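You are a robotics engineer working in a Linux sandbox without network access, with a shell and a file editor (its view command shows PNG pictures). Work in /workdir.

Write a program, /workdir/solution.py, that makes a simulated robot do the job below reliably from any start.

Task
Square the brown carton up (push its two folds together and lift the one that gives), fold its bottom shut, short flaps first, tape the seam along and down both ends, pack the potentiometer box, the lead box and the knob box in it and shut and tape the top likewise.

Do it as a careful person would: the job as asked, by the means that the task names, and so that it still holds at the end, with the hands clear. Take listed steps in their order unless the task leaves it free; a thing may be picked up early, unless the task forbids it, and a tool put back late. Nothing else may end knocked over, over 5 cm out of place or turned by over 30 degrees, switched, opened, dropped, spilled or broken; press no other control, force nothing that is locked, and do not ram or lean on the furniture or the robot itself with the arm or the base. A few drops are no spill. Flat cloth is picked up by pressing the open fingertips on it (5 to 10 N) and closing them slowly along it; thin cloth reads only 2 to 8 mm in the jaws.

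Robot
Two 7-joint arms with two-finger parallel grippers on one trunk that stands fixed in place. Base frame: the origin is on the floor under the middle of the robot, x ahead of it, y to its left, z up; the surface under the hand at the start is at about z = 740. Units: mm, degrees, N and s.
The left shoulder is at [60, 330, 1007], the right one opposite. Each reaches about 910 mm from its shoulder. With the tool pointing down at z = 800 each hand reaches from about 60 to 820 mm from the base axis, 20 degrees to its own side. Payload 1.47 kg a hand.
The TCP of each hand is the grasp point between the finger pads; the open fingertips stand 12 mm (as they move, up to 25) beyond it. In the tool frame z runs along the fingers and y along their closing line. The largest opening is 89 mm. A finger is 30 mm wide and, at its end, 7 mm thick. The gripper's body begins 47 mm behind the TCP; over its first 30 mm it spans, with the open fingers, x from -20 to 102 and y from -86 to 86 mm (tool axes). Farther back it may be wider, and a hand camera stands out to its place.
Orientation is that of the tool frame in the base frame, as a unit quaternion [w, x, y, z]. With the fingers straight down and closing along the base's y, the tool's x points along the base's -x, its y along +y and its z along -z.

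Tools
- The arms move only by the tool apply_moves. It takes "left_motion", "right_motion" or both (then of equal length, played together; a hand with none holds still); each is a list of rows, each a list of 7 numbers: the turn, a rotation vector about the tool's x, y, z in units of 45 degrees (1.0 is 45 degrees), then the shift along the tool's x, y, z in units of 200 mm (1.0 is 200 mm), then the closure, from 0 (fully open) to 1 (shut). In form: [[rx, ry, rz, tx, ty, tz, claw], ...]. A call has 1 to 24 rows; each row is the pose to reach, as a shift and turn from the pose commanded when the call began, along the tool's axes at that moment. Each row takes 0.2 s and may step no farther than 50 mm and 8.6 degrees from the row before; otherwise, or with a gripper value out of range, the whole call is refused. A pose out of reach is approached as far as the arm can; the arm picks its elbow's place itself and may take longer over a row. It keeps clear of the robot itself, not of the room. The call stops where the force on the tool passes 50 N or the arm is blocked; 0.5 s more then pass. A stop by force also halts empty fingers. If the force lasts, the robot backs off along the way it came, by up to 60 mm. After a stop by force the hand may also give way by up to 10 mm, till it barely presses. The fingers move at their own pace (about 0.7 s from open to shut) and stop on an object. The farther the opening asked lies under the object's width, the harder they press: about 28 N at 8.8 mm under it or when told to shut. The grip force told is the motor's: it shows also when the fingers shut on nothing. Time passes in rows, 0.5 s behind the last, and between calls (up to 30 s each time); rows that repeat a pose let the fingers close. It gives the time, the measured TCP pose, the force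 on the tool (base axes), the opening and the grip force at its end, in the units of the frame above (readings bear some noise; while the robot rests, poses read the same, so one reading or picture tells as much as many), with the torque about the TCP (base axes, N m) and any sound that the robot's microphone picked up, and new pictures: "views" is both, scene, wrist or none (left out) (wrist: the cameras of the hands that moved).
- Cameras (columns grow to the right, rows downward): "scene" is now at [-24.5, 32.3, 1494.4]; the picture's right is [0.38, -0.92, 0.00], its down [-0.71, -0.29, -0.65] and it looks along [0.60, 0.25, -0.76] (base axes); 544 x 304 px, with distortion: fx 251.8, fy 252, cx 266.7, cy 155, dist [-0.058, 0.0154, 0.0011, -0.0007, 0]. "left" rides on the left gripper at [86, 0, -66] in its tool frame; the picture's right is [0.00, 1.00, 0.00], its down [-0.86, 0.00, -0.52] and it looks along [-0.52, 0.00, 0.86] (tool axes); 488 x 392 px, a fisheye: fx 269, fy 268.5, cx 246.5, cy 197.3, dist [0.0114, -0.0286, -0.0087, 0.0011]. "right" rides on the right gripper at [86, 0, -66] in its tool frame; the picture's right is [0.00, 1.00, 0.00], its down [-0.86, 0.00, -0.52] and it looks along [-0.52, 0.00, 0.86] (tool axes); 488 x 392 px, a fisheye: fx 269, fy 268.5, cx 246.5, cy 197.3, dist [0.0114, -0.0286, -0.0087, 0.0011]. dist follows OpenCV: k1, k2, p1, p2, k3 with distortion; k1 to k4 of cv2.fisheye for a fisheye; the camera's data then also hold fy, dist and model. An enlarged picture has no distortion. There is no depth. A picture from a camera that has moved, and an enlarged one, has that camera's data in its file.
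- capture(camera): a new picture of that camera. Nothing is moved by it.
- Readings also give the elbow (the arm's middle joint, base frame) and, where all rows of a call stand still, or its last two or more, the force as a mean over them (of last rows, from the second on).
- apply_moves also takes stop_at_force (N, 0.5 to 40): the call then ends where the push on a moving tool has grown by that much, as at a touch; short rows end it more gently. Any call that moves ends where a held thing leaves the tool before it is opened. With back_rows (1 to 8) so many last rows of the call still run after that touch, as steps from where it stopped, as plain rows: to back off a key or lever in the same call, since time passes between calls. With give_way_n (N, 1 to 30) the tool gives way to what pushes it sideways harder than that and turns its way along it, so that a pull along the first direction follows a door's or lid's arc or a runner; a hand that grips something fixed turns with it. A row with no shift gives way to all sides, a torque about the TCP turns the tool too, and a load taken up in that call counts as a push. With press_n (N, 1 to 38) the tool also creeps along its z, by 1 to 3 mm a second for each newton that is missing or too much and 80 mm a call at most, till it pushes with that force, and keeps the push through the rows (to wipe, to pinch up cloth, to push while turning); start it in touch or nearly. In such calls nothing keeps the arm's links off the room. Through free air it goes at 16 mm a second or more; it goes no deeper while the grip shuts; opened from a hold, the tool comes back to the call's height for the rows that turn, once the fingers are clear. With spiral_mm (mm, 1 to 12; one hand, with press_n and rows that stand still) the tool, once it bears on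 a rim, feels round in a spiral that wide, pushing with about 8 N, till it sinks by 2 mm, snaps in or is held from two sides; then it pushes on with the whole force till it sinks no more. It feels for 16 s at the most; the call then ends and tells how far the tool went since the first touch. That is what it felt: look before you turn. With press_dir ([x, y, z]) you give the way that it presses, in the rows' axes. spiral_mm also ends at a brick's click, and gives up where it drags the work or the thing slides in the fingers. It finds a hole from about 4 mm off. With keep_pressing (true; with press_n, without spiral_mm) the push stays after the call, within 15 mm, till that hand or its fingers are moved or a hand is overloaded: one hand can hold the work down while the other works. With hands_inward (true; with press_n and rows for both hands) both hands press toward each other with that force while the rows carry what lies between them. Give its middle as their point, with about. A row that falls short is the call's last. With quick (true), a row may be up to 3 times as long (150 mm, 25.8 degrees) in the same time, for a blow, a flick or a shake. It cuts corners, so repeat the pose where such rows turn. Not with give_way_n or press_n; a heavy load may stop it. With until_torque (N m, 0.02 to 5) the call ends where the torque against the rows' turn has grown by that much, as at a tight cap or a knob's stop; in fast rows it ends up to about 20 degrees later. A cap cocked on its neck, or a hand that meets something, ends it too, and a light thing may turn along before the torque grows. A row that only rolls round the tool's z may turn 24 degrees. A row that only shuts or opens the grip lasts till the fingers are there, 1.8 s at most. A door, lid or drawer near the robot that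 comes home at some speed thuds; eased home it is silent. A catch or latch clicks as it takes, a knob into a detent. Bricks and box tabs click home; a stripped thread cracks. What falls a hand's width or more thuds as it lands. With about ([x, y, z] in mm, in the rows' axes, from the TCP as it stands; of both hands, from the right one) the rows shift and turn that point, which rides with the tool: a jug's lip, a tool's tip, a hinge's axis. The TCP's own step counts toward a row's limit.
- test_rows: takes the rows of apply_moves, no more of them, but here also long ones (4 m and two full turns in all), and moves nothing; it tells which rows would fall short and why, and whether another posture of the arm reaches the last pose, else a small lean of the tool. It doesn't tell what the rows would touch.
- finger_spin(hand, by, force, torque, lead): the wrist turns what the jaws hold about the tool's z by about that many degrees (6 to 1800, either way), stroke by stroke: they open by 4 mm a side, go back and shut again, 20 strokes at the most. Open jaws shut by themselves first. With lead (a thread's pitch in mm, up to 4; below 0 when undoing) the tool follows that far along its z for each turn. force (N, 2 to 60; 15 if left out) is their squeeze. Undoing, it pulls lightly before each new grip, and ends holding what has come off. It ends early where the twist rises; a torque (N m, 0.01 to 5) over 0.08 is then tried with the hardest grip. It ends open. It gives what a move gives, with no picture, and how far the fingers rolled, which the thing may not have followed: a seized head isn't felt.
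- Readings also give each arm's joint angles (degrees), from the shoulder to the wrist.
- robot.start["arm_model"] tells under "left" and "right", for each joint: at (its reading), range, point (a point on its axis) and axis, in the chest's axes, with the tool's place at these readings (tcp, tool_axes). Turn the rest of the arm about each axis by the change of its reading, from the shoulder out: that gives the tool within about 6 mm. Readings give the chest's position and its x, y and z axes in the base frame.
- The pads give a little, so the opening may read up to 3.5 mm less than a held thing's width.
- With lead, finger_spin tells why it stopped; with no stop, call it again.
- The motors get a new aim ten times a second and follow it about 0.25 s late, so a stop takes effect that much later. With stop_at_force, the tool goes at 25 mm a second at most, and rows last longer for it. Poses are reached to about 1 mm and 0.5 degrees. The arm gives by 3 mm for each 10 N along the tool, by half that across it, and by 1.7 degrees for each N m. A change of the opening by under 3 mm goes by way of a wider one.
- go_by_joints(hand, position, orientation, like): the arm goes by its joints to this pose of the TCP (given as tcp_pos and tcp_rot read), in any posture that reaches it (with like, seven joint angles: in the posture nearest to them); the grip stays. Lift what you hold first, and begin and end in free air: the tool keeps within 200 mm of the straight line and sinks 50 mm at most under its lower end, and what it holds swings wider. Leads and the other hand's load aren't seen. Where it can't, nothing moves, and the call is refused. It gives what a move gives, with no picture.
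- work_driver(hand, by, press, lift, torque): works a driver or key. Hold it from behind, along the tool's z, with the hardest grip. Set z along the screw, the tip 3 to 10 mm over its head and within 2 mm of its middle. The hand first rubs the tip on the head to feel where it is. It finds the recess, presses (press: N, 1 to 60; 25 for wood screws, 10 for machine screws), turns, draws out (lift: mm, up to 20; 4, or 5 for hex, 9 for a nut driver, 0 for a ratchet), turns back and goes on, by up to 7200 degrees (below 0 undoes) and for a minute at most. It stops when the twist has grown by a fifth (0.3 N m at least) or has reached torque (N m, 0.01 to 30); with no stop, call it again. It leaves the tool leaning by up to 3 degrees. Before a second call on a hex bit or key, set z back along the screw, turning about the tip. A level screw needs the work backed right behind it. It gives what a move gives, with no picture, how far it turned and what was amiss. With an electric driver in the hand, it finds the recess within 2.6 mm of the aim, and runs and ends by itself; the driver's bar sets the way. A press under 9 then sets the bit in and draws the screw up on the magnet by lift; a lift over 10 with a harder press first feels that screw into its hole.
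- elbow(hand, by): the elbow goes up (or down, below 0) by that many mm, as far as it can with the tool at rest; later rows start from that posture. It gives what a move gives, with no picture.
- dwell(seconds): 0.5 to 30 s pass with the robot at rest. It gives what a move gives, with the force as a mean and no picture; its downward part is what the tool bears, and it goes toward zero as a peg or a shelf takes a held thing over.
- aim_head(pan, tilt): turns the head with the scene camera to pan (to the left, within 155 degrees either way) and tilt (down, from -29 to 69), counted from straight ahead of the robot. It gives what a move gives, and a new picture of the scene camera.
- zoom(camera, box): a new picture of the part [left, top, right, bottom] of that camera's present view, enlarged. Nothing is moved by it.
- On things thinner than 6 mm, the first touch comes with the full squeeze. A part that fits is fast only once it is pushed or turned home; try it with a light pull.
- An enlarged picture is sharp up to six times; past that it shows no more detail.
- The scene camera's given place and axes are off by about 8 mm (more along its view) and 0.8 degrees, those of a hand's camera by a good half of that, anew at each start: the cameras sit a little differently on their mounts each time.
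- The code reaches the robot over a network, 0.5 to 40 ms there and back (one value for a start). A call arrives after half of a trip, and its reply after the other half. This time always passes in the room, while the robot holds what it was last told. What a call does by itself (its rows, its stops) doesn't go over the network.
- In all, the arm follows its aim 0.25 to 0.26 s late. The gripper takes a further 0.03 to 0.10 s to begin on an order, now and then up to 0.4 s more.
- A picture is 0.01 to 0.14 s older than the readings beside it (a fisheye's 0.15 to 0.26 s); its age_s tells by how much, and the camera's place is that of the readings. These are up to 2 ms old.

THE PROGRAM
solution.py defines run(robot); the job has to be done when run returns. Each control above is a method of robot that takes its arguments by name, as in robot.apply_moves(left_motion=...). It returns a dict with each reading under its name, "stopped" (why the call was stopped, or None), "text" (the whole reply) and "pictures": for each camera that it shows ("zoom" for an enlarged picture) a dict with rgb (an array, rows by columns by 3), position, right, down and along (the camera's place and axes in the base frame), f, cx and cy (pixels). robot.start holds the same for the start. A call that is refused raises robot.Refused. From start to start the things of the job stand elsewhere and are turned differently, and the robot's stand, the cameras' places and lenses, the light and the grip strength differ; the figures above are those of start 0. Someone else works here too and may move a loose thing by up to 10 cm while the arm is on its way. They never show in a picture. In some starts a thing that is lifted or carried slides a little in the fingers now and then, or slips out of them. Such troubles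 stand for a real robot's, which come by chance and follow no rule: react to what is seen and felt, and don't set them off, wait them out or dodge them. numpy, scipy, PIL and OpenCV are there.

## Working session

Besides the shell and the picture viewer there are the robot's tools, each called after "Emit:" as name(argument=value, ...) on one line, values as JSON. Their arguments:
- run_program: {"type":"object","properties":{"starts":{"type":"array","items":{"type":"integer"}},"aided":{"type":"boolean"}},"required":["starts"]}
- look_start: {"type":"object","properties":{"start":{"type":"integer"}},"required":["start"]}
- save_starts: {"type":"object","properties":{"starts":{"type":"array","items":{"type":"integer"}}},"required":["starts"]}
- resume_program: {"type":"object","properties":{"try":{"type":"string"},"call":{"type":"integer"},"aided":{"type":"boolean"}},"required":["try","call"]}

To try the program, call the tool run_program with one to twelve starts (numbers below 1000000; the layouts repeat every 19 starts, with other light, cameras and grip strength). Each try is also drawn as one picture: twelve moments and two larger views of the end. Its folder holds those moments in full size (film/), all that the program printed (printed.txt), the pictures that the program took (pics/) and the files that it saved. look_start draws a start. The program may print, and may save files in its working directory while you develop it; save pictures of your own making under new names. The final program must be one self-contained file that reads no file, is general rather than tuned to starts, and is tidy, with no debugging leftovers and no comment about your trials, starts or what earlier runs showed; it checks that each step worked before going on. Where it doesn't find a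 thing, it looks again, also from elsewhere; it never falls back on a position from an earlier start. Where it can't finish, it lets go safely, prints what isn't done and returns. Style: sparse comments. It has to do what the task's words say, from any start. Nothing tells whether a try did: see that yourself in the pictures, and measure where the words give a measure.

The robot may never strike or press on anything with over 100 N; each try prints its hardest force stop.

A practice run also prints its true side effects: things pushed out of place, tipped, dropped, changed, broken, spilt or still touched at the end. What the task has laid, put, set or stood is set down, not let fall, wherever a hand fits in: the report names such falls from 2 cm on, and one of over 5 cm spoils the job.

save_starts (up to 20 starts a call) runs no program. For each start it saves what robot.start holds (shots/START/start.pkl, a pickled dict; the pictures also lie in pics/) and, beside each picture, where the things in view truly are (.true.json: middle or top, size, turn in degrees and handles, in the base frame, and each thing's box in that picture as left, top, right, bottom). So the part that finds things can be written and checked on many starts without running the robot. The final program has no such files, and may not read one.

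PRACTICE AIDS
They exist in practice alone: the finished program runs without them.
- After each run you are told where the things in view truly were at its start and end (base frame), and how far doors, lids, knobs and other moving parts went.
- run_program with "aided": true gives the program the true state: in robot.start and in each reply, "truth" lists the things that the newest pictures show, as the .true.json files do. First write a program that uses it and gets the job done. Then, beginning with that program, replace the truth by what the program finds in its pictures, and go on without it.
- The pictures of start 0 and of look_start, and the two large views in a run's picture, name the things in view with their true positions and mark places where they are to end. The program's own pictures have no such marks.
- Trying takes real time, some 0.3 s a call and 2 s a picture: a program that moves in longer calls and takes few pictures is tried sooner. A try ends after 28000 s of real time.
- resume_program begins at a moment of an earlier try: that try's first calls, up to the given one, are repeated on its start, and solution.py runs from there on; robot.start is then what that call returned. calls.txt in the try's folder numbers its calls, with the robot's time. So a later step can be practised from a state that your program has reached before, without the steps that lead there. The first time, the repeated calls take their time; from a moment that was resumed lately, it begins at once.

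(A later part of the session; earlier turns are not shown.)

View /tmp/top.png

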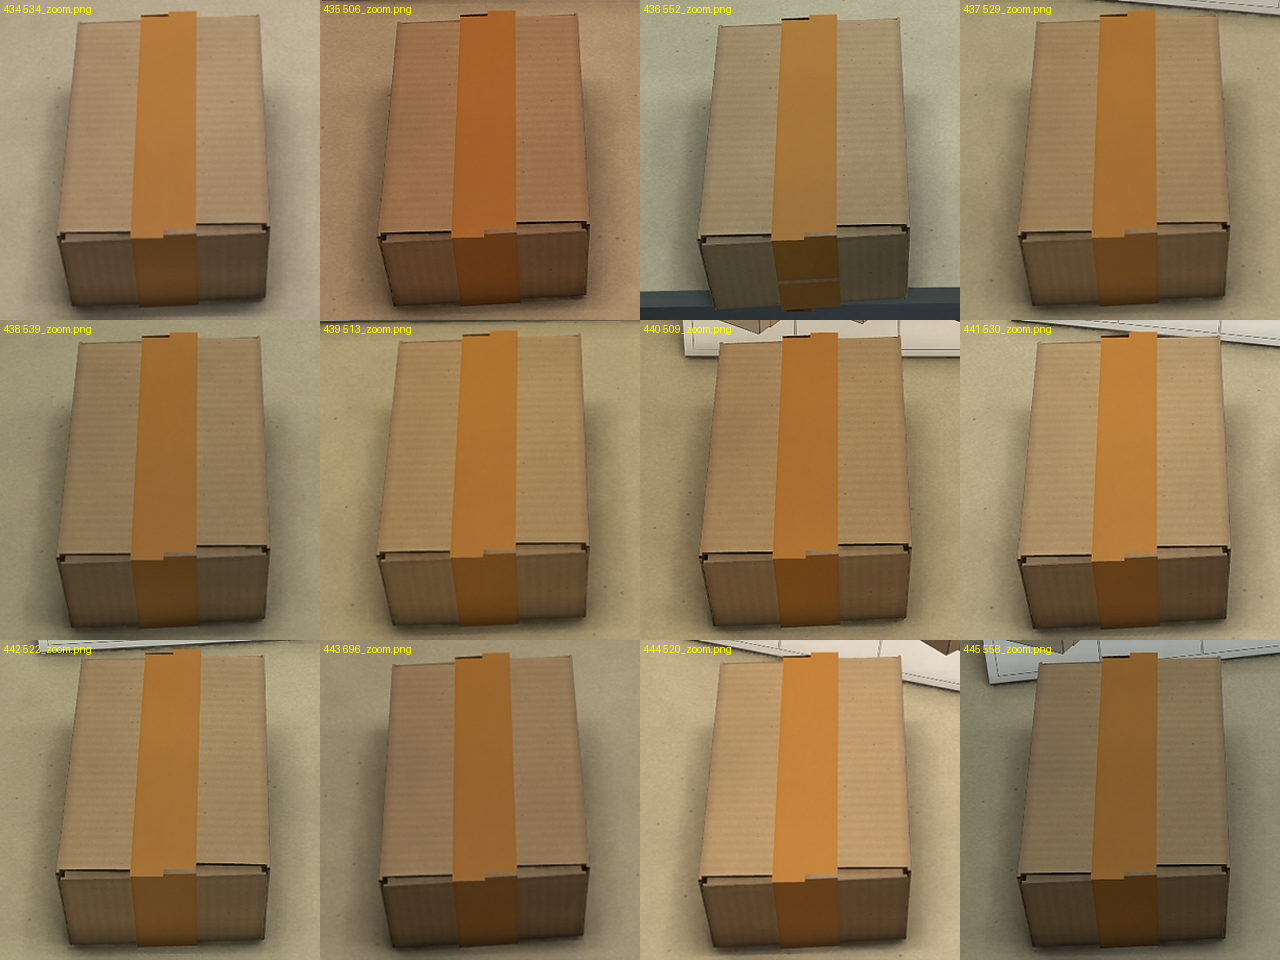

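View /tmp/far.png

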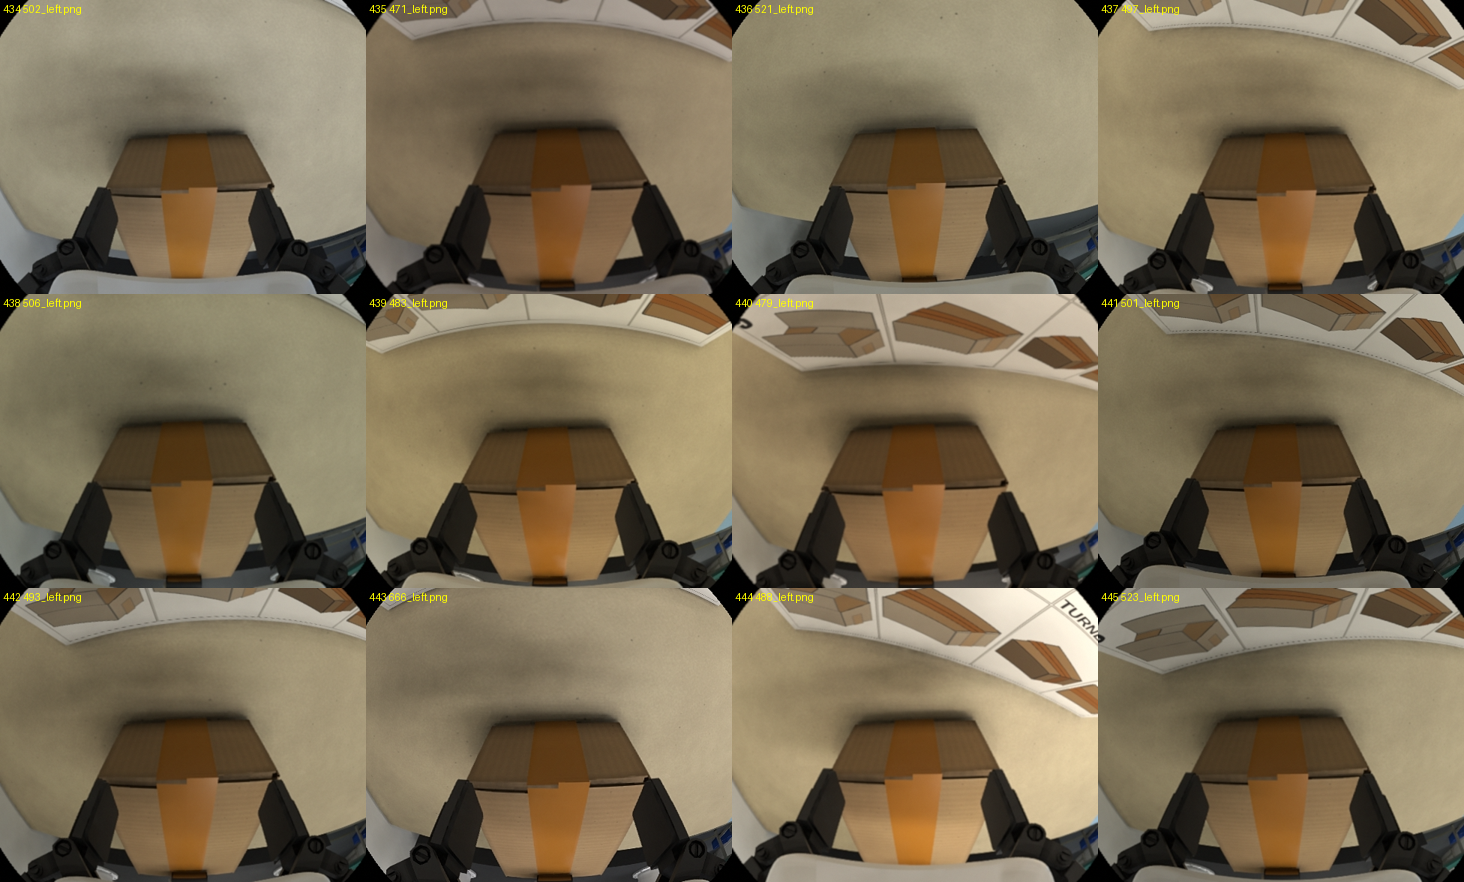

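View /tmp/in.png

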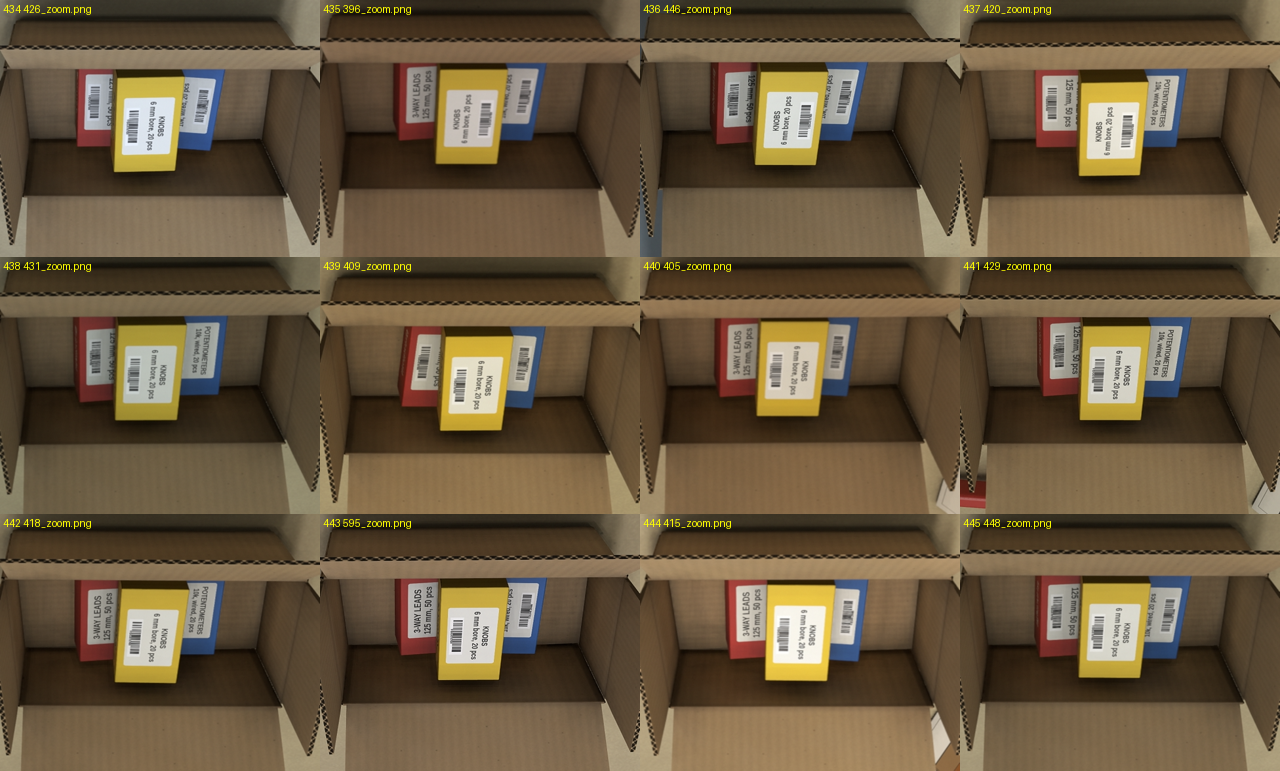

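```bash
cd /workdir; for s in 436 441 443; do echo "== $s"; cat runs/092_start$s/printed.txt; ls runs/092_start$s; done; ls runs/092_start436/film; grep -n -i "stop" runs/092_start441/calls.txt | grep -v stop_at_force | head
```

```text
== 436
Trouble: a move was stopped: stopped in row 9 (right hand): the held thing left the tool; the commanded pose is now the measured one
The carton is packed and taped.
calls.txt
film
film.png
pics
printed.txt
solution.py
== 441
Trouble: a move was stopped: stopped in row 8 (right hand): the force on the tool changed by as much as was asked; the commanded pose now lies on the row's line, as far along as the tool got
The carton is packed and taped.
calls.txt
film
film.png
pics
printed.txt
solution.py
== 443
Trouble: a move was stopped: stopped in row 21 (right hand): the held thing left the tool; the commanded pose is now the measured one
Trouble: a move was stopped: stopped in row 15 (right hand): the held thing left the tool; the commanded pose is now the measured one
Trouble: a move was stopped: stopped in row 9 (right hand): the held thing left the tool; the commanded pose is now the measured one
Trouble: a move was stopped: stopped in row 12 (left hand): the held thing left the tool; the commanded pose is now the measured one
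The carton is packed and taped.
calls.txt
film
film.png
pics
printed.txt
solution.py
00_0s.png
01_31s.png
02_56s.png
03_104s.png
04_185s.png
05_290s.png
06_406s.png
07_540s.png
08_602s.png
09_665s.png
10_786s.png
11_928s.png
```

View /workdir/runs/092_start436/pics/552_zoom.png

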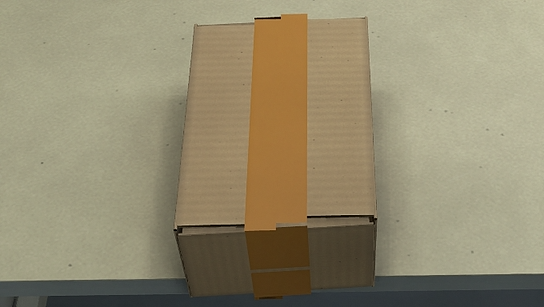

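View /workdir/runs/092_start436/film.png

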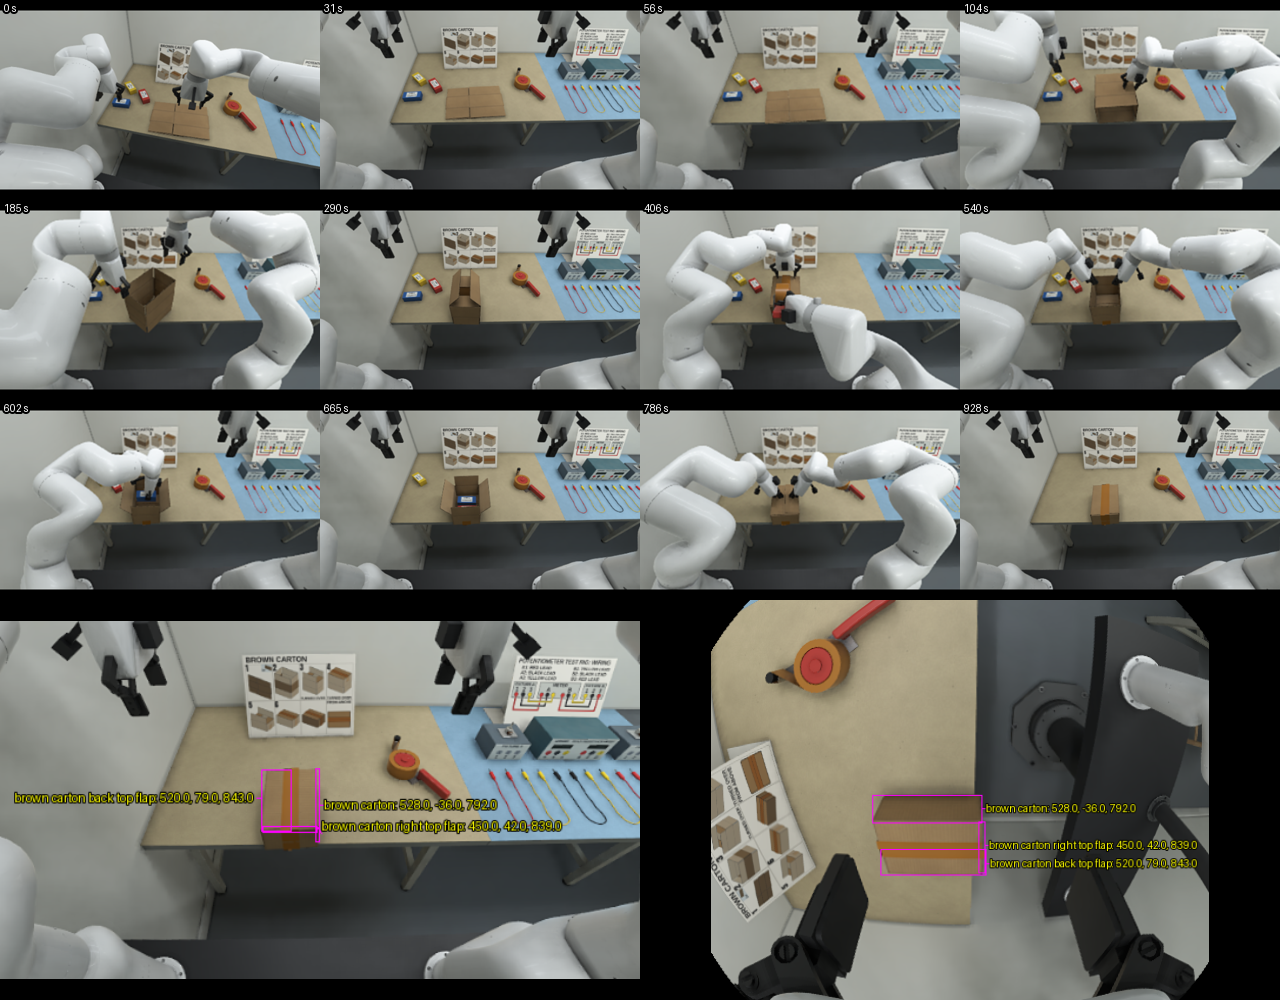

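```bash
cd /workdir; sed -n 1,420p solution.py
```

```text
"""Squares a flat carton up, folds and tapes its bottom, packs three boxes in it, and folds and tapes its top.

Things are found by fitting their outlines to colour edges in the pictures. Units: mm, degrees, N and s.
"""
import itertools
import math
import re

import cv2
import numpy as np
from scipy.spatial.transform import Rotation as Rot

HANDS = ("left", "right")
X, Y, Z = np.eye(3)
SIDE = {"left": 1, "right": -1}
TABLE, HIGH, WALL = 740.0, 1080.0, 455.0


class Failed(Exception):
    pass


class Slipped(Failed):
    pass


class Refusal(Failed):
    pass


def unit(v):
    v = np.asarray(v, float)
    return v / np.linalg.norm(v)


def turn(axis, deg):
    return Rot.from_rotvec(unit(axis) * math.radians(deg)).as_matrix()


def tool(z, x):
    """Tool axes with the fingers along z and the camera's side towards x."""
    z = unit(z)
    x = unit(np.asarray(x, float) - z * np.dot(x, z))
    return np.column_stack([x, np.cross(z, x), z])


def from_quat(q):
    return Rot.from_quat([q[1], q[2], q[3], q[0]]).as_matrix()


def to_quat(R):
    q = Rot.from_matrix(R).as_quat()
    return [float(q[3]), float(q[0]), float(q[1]), float(q[2])]


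def rotvec(R):
    return Rot.from_matrix(R).as_rotvec(degrees=True)


def wrapped(angle, period=360):
    return (angle + period / 2) % period - period / 2


def ramp(value, off, on):
    return np.clip((value - off) / (on - off), 0, 1)


class Arms:
    def __init__(self, robot):
        self.robot = robot
        self.now = dict(robot.start)
        self.chain = {h: Chain(robot.start, h) for h in HANDS}
        self.cmd = {h: self.pose(h) for h in HANDS}
        self.claw = {h: closure(self.width(h)) for h in HANDS}
        self.trail, self.heard = [], ""

    def pose(self, h):
        return np.array(self.now[h + "_tcp_pos"], float), from_quat(self.now[h + "_tcp_rot"])

    def pos(self, h):
        return self.pose(h)[0]

    def width(self, h):
        return self.now[h + "_width"]

    def force(self, h):
        return np.array(self.now[h + "_wrist_force"], float)

    def joints(self, h):
        return np.array(self.now[h + "_joint angles"], float)

    def call(self, name, **kw):
        try:
            reply = getattr(self.robot, name)(**kw)
        except self.robot.Refused as why:
            raise Refusal(f"{name} was refused: {why}") from None
        self.now.update(reply)
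        self.heard += " ".join(re.findall(r"heard: .*", reply["text"]))
        return reply

    def sync(self, *hands):
        """Later moves count from where the hands truly are, which takes out the arms' own errors."""
        for h in hands or HANDS:
            self.cmd[h] = self.pose(h)

    def jump(self, h, p, R, joints, splits=2):
        try:
            why = self.call("go_by_joints", hand=h, position=p.tolist(), orientation=to_quat(R), like=[float(v) for v in joints])["stopped"]
        except Refusal:
            if not splits:
                raise
            middle = (self.joints(h) + joints) / 2
            self.jump(h, *self.chain[h].forward(middle)[:2], middle, splits - 1)
            return self.jump(h, p, R, joints, splits - 1)
        self.sync(h)
        self.forget(h)
        if why:
            raise stop(why)

    def jump_upright(self, h, p, R, first):
        self.jump(h, p, R, self.chain[h].posture(p, R, first)[0])

    def plan(self, h, path, wrist=80):
        """The cost of a path, and the posture at its start that suits it best."""
        return self.chain[h].plan(self.steps({h: path}, 30, 8, {h: (*path[0][:2], 0.0)})[h], wrist)

    def prepare(self, h, path, wrist=80):
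        """Goes by joints to a path's start, with the elbow set for the rest of it."""
        cost, joints = self.plan(h, path, wrist)
        if cost > 600:
            raise Failed(f"the {h} hand can't reach its work")
        self.jump(h, *path[0][:2], joints)

    def steps(self, paths, mm, deg, last=None):
        """Cuts waypoints (position, axes, closure; None keeps) into rows that both hands share."""
        last = last or {h: (*self.cmd[h], self.claw[h]) for h in paths}
        out = {h: [] for h in paths}
        for i in range(max(len(p) for p in paths.values())):
            goal, n = {}, 1
            for h, path in paths.items():
                w = tuple(path[i]) + (None,) * 3 if i < len(path) else (None,) * 3
                goal[h] = tuple(last[h][k] if w[k] is None else w[k] for k in range(3))
                far = np.linalg.norm(goal[h][0] - last[h][0]) / mm
                wide = np.linalg.norm(rotvec(last[h][1].T @ goal[h][1])) / deg
                n = max(n, math.ceil(max(far, wide) - 1e-6))
            for h in paths:
                (p0, R0, _), (p1, R1, c) = last[h], goal[h]
                v = rotvec(R0.T @ R1)
                for k in range(1, n + 1):
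                    R = R0 @ Rot.from_rotvec(v * k / n, degrees=True).as_matrix()
                    out[h].append((p0 + (p1 - p0) * k / n, R, c))
                last[h] = goal[h]
        return out

    def rows(self, h, poses):
        p0, R0 = self.cmd[h]
        return [[*map(float, rotvec(R0.T @ R) / 45), *map(float, R0.T @ (p - p0) / 200), float(np.clip(c, 0, 1))]
                for p, R, c in poses]

    def play(self, mm=45.0, deg=8.0, frame=None, holding=False, squeezing=False, loosely=False, **kw):
        """Plays waypoints, given in frame (origin, axes), and tells why they were stopped, if they were; played loosely, they may fall short."""
        paths = {h: kw.pop(h) for h in HANDS if h in kw}
        if frame is not None:
            paths = {h: [framed(frame, w) for w in path] for h, path in paths.items()}
        poses = self.steps(paths, mm, deg)
        total, i, freed = len(next(iter(poses.values()))), 0, 0
        while i < total:
            size = math.ceil((total - i) / math.ceil((total - i) / 22))
            reply = self.call("apply_moves", **{h + "_motion": self.rows(h, poses[h][i:i + size]) for h in poses}, **kw)
            why, short = reply["stopped"], re.search(r".*out of reach.*", reply["text"])
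            row = re.search(r"row (\d+)", why or "")
            done = int(row.group(1)) - 1 if row else 0 if why else size
            self.trail += [{h: (*self.cmd[h], self.claw[h]) for h in poses}] + [{h: poses[h][k] for h in poses} for k in range(i, i + done - 1)]
            for h in poses:
                p, R, self.claw[h] = poses[h][i + size - 1]
                self.cmd[h] = self.pose(h) if why or short or "press_n" in kw else (p, R)
            if short and not loosely:
                raise Failed(short.group(0))
            # a finger that comes free of what it pushed is reported like a lost load, a squeeze now and then like a block
            if why and ("held thing" in why and not holding and freed < 8 or "blocked (hand" in why and squeezing and freed < 2):
                i, freed = i + (done if row else size - 1), freed + 1
                rest = self.steps({h: poses[h][i:] for h in poses}, max(mm, 20), deg)
                poses, total, i = rest, len(next(iter(rest.values()))), 0
            elif why:
                return why
            else:
                i += size
        return None

    def move(self, **kw):
        why = self.play(**kw)
        if why:
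            raise stop(why)

    def hover(self, **kw):
        self.move(**kw)
        self.sync(*[h for h in HANDS if h in kw])

    def shift(self, by, *hands, **kw):
        self.move(**{h: [(self.cmd[h][0] + by,)] for h in hands}, **kw)

    def back_out(self, *hands, **kw):
        """Takes the hands back the way they came since they were last in the clear."""
        rows = [{h: row[h] for h in hands if h in row} for row in self.trail[::-1]]
        try:
            for moving, group in itertools.groupby(filter(None, rows), tuple):
                group = list(group)
                self.move(**{h: [row[h] for row in group] for h in moving}, loosely=True, **kw)
        finally:
            self.forget(*hands)

    def forget(self, *hands):
        self.trail = [{h: w for h, w in row.items() if h not in hands} for row in self.trail if set(row) - set(hands)]


def stop(why):
    return (Slipped if "held thing" in why else Failed)(f"a move was stopped: {why}")


def framed(frame, waypoint):
    p, R, claw = (*waypoint, None, None)[:3]
    return frame[0] + frame[1] @ p, None if R is None else frame[1] @ R, claw


def overhead(waypoint):
    p, R = waypoint[:2]
    return np.array([np.clip(p[0], 380, 580), min(p[1], 330), max(p[2], HIGH)]), tool(-Z, R[:, 0])


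def from_above(path):
    return [(overhead(path[0])[0], path[0][1]), *path, overhead(path[-1])]


def frame_at(pose, height=0.0):
    return np.array([pose[0], pose[1], TABLE + height]), turn(Z, pose[2])


def tip(width):
    """How far the fingertips stand beyond the TCP at this opening."""
    return math.sqrt(3600 - (width / 2 - 6) ** 2) - 34.3


def closure(width):
    return 1 - width / 89


class Chain:
    """One arm's kinematics in the base frame."""

    def __init__(self, start, h):
        m = start["arm_model"][h]
        o, C = np.array(start["chest position"], float), np.array(start["chest axes"], float).T
        self.side, self.wall = SIDE[h], np.inf
        self.at = np.array(m["at"], float)
        self.lo, self.hi = np.array(m["range"], float).T
        self.point = np.array(m["point"]) @ C.T + o
        self.axis = np.array([unit(C @ a) for a in np.array(m["axis"], float)])
        self.tcp = C @ np.array(m["tcp"]) + o
        self.axes = Rot.from_matrix(C @ np.array(m["tool_axes"]).T).as_matrix()

    def forward(self, q):
        R, t = np.eye(3), np.zeros(3)
        points, axes = [], []
        turns = Rot.from_rotvec(self.axis * np.radians(q - self.at)[:, None]).as_matrix()
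        for p, a, Q in zip(self.point, self.axis, turns):
            points.append(R @ p + t)
            axes.append(R @ a)
            t = R @ (p - Q @ p) + t
            R = R @ Q
        return R @ self.tcp + t, R @ self.axes, np.array(points), np.array(axes)

    def inverse(self, p, R, q, rounds=40, free=np.ones(7)):
        """The least change of the free joints that reaches the pose, and by how much it misses."""
        q = np.array(q, float)
        for left in range(rounds, -1, -1):
            p1, R1, points, axes = self.forward(q)
            e = np.r_[(p - p1) / 300, np.radians(rotvec(R @ R1.T))]
            if np.linalg.norm(e) < 2e-3 or not left:
                break
            J = np.r_[np.cross(axes, p1 - points).T / 300, axes.T] * free
            dq = np.degrees(J.T @ np.linalg.solve(J @ J.T + 3e-4 * np.eye(6), e))
            q = np.clip(q + dq * min(1, 15 / (np.abs(dq).max() + 1e-9)), self.lo + 1, self.hi - 1)
        return q, 300 * np.linalg.norm(e)

    def posture(self, p, R, first, wrist=80, second=None):
        """The posture for a pose with the first joint (or else the second) at that angle and the wrist bent that way, and its miss."""
        out = p - self.point[0]
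        bearing = math.degrees(math.atan2(-self.side * out[1], out[0]))
        roll = wrapped(math.degrees(math.atan2(self.side * R[1, 0], R[0, 0])) + bearing)
        seed = [first, second or 20, bearing - first, 140 - wrist / 3, 0, wrist, roll]
        return self.inverse(p, R, seed, free=np.arange(7) != (1 if second else 0))

    def strain(self, q, wall):
        """How near a posture is to the joints' ends, to a straight elbow or wrist, to the mast and to the wall on the left."""
        _, _, points, axes = self.forward(q)
        elbow, wrist = points[3], points[4]
        leftmost = max(elbow[1] + 100 * abs(axes[3, 1]) + 55, wrist[1] + 80)
        mast = min(np.hypot(*(elbow + (wrist - elbow) * t)[:2]) for t in (0, 0.3, 0.6, 1))
        return (4 * max(leftmost - wall, 0) + 30 * max(leftmost - self.wall + 5, 0) + 2 * max(150 - mast, 0) + 6 * max(q[3] - 162, 0)
                + 300 * ramp(q[3], 44, 37) + 0.25 * max(1230 - elbow[2], 0) + 0.3 * max(230 - self.side * elbow[1], 0)
                + 4 * max(12 - np.minimum(q - self.lo, self.hi - q).min(), 0) + max(25 - abs(q[5]), 0) + 6 * max(16 - q[1], 0) * (self.side > 0))

    def plan(self, poses, wrist=80):
        """The cost and the posture for the first pose from which the arm follows the others best."""
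        wall = np.clip(max(p[1] for p, *_ in poses) + 75, WALL, self.wall - 15)
        best = np.inf, None
        for first, second in [(a, None) for a in range(20 if self.side > 0 else -40, 161, 10)] + [(120, a) for a in range(15, 66, 5)]:
            start, miss = self.posture(*poses[0][:2], first, wrist, second)
            if miss > 2 or self.side > 0 and start[1] < 3:
                continue
            q, worst, travel = start, 0.0, 0.0
            for p, R, _ in poses:
                new, miss = self.inverse(p, R, q, 4)
                worst = max(worst, self.strain(new, wall) + 20 * miss + 2 * max(np.abs(new - q).max() - 20, 0))
                travel, q = travel + 0.03 * np.linalg.norm(new - q), new
                if worst + travel > best[0]:
                    break
            else:
                best = min(best, (worst + travel + 200 * (q[5] < 0), start), key=lambda option: option[0])
        return best


def project(pic, points):
    c = (np.atleast_2d(points) - pic["position"]) @ np.array([pic["right"], pic["down"], pic["along"]]).T
    if pic.get("model") == "fisheye":
        r = np.hypot(c[:, 0], c[:, 1]) + 1e-9
        t = np.minimum(np.arctan2(r, c[:, 2]), 1.3)
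        xy = c[:, :2] * (t * np.polyval([*pic["dist"][::-1], 1], t * t) / r)[:, None]
    else:
        xy = c[:, :2] / np.maximum(c[:, 2:], 1)
        if "dist" in pic:
            r2 = np.minimum((xy * xy).sum(1), 3)
            xy = xy * np.polyval([pic["dist"][1], pic["dist"][0], 1], r2)[:, None]
    return xy * [pic["f"], pic.get("fy", pic["f"])] + [pic["cx"], pic["cy"]]


def remount(pic, error):
    """The picture's camera, turned (degrees) and shifted (mm) in its own axes."""
    axes = np.array([pic["right"], pic["down"], pic["along"]]).T
    right, down, along = (axes @ Rot.from_rotvec(error[:3], degrees=True).as_matrix()).T
    return {**pic, "position": pic["position"] + axes @ error[3:], "right": right, "down": down, "along": along}


def sample(image, uv):
    uv = uv.astype(np.float32)
    return cv2.remap(image, uv[..., 0], uv[..., 1], cv2.INTER_LINEAR)


def inside(pic, uv, margin=1):
    return ((uv > margin) & (uv < np.array(pic["rgb"].shape[1::-1]) - 1 - margin)).all(-1)


def lattice(xs, ys, z):
    return np.stack(np.meshgrid(xs, ys, [z], indexing="ij"), -1)[:, :, 0].astype(float)


def plan_view(pic, image, grid):
    return sample(image, project(pic, grid.reshape(-1, 3)).reshape(*grid.shape[:2], 2))


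def chroma(rgb):
    r, g, b = np.moveaxis(np.log(cv2.GaussianBlur(rgb.astype(np.float32), (0, 0), 0.7) + 4), 2, 0)
    return np.dstack([r - g, g - b, np.maximum(np.maximum(r, g), b)])


def colour(pic, name):
    """How much each pixel is of that colour, judged against the table's."""
    a, b, light = np.moveaxis(pic["tint"], 2, 0)
    lit = ramp(light, -2.1, -1.6)
    if name == "dark":
        return ramp(light, -0.35, -1.15) * ramp(np.maximum(abs(a + 0.07), abs(b + 0.17)), 0.5, 0.3)
    if name == "blue":
        return ramp(a + b, -0.7, -1.0) * lit
    if name == "yellow":
        return ramp(b - 2 * a, 0.2, 0.5) * ramp(b, 0.3, 0.5) * lit
    if name == "red":
        return ramp(a - b, 0.25, 0.6) * lit
    if name == "orange":
        return ramp(a, 0.14, 0.24) * ramp(b, 0.2, 0.36) * ramp(b - 2 * a, 0.45, 0.25) * ramp(a - b, 0.4, 0.2) * lit
    if name == "gun":
        return np.maximum(colour(pic, "red"), colour(pic, "orange"))
    return ramp(a, 0.025, 0.1) * ramp(a - b, 0.45, 0.25) * ramp(b - 2 * a, 0.35, 0.15) * lit * (1 - colour(pic, "orange"))


def outline(shapes):
    """Points round a union of convex shapes: their two corners, the share between these, the normal."""
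    corners, first = np.vstack(shapes), np.cumsum([0] + [len(s) for s in shapes])
    rings = [k + cv2.convexHull(s.astype(np.float32), returnPoints=False)[:, 0] for k, s in zip(first, shapes)]
    i, j = np.concatenate(rings), np.concatenate([np.roll(r, -1) for r in rings])
    d = corners[j] - corners[i]
    length = np.linalg.norm(d, axis=1) + 1e-9
    normal = d[:, ::-1] * [1, -1] / length[:, None]
    count = np.clip(length / 4, 1, 150).astype(int)
    e = np.repeat(np.arange(len(i)), count)
    t = np.concatenate([(np.arange(n) + 0.5) / n for n in count])[:, None]
    beyond = (corners[i[e]] + t * d[e] + normal[e]) @ normal.T > (corners[i] * normal).sum(1)
    ends = np.cumsum([0] + [len(r) for r in rings])
    free = np.all([beyond[:, a:b].any(1) for a, b in zip(ends, ends[1:])], 0)
    return i[e][free], j[e][free], t[free], normal[e][free]


def fit(masks, draw, expected, spread, reaches, start=None):
    """The values at which the shapes that draw gives for each mask lie on its edges, and the least share that does in any direction."""
    expected, spread = np.array(expected, float), np.array(spread, float)
    x = np.array(expected if start is None else start, float)
    for reach in reaches:
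        drawn = [draw(x + d) for d in np.vstack([0 * spread, np.diag(spread) / 100])]
        half = max(4, int(reach * 0.6))
        s = np.arange(-2 * reach - half, 2 * reach + half + 1) / 2
        slopes, misses, steps, normals = [], [], [], []
        for k, mask in enumerate(masks):
            i, j, t, n = outline(drawn[0][k])
            points = [(1 - t) * c[i] + t * c[j] for c in (np.vstack(d[k]) for d in drawn)]
            seen = inside({"rgb": mask}, points[0], 4)
            if not seen.any():
                continue
            profile = sample(mask, np.clip(points[0][:, None] + n[:, None] * s[:, None], 0, np.array(mask.shape[::-1]) - 1))
            kernel = np.r_[np.ones(half), 0, -np.ones(half)] / half
            step = np.lib.stride_tricks.sliding_window_view(profile, len(kernel), 1) @ kernel
            best = (step * (1 - 0.3 * (s[half:-half] / reach) ** 2)).argmax(1)
```

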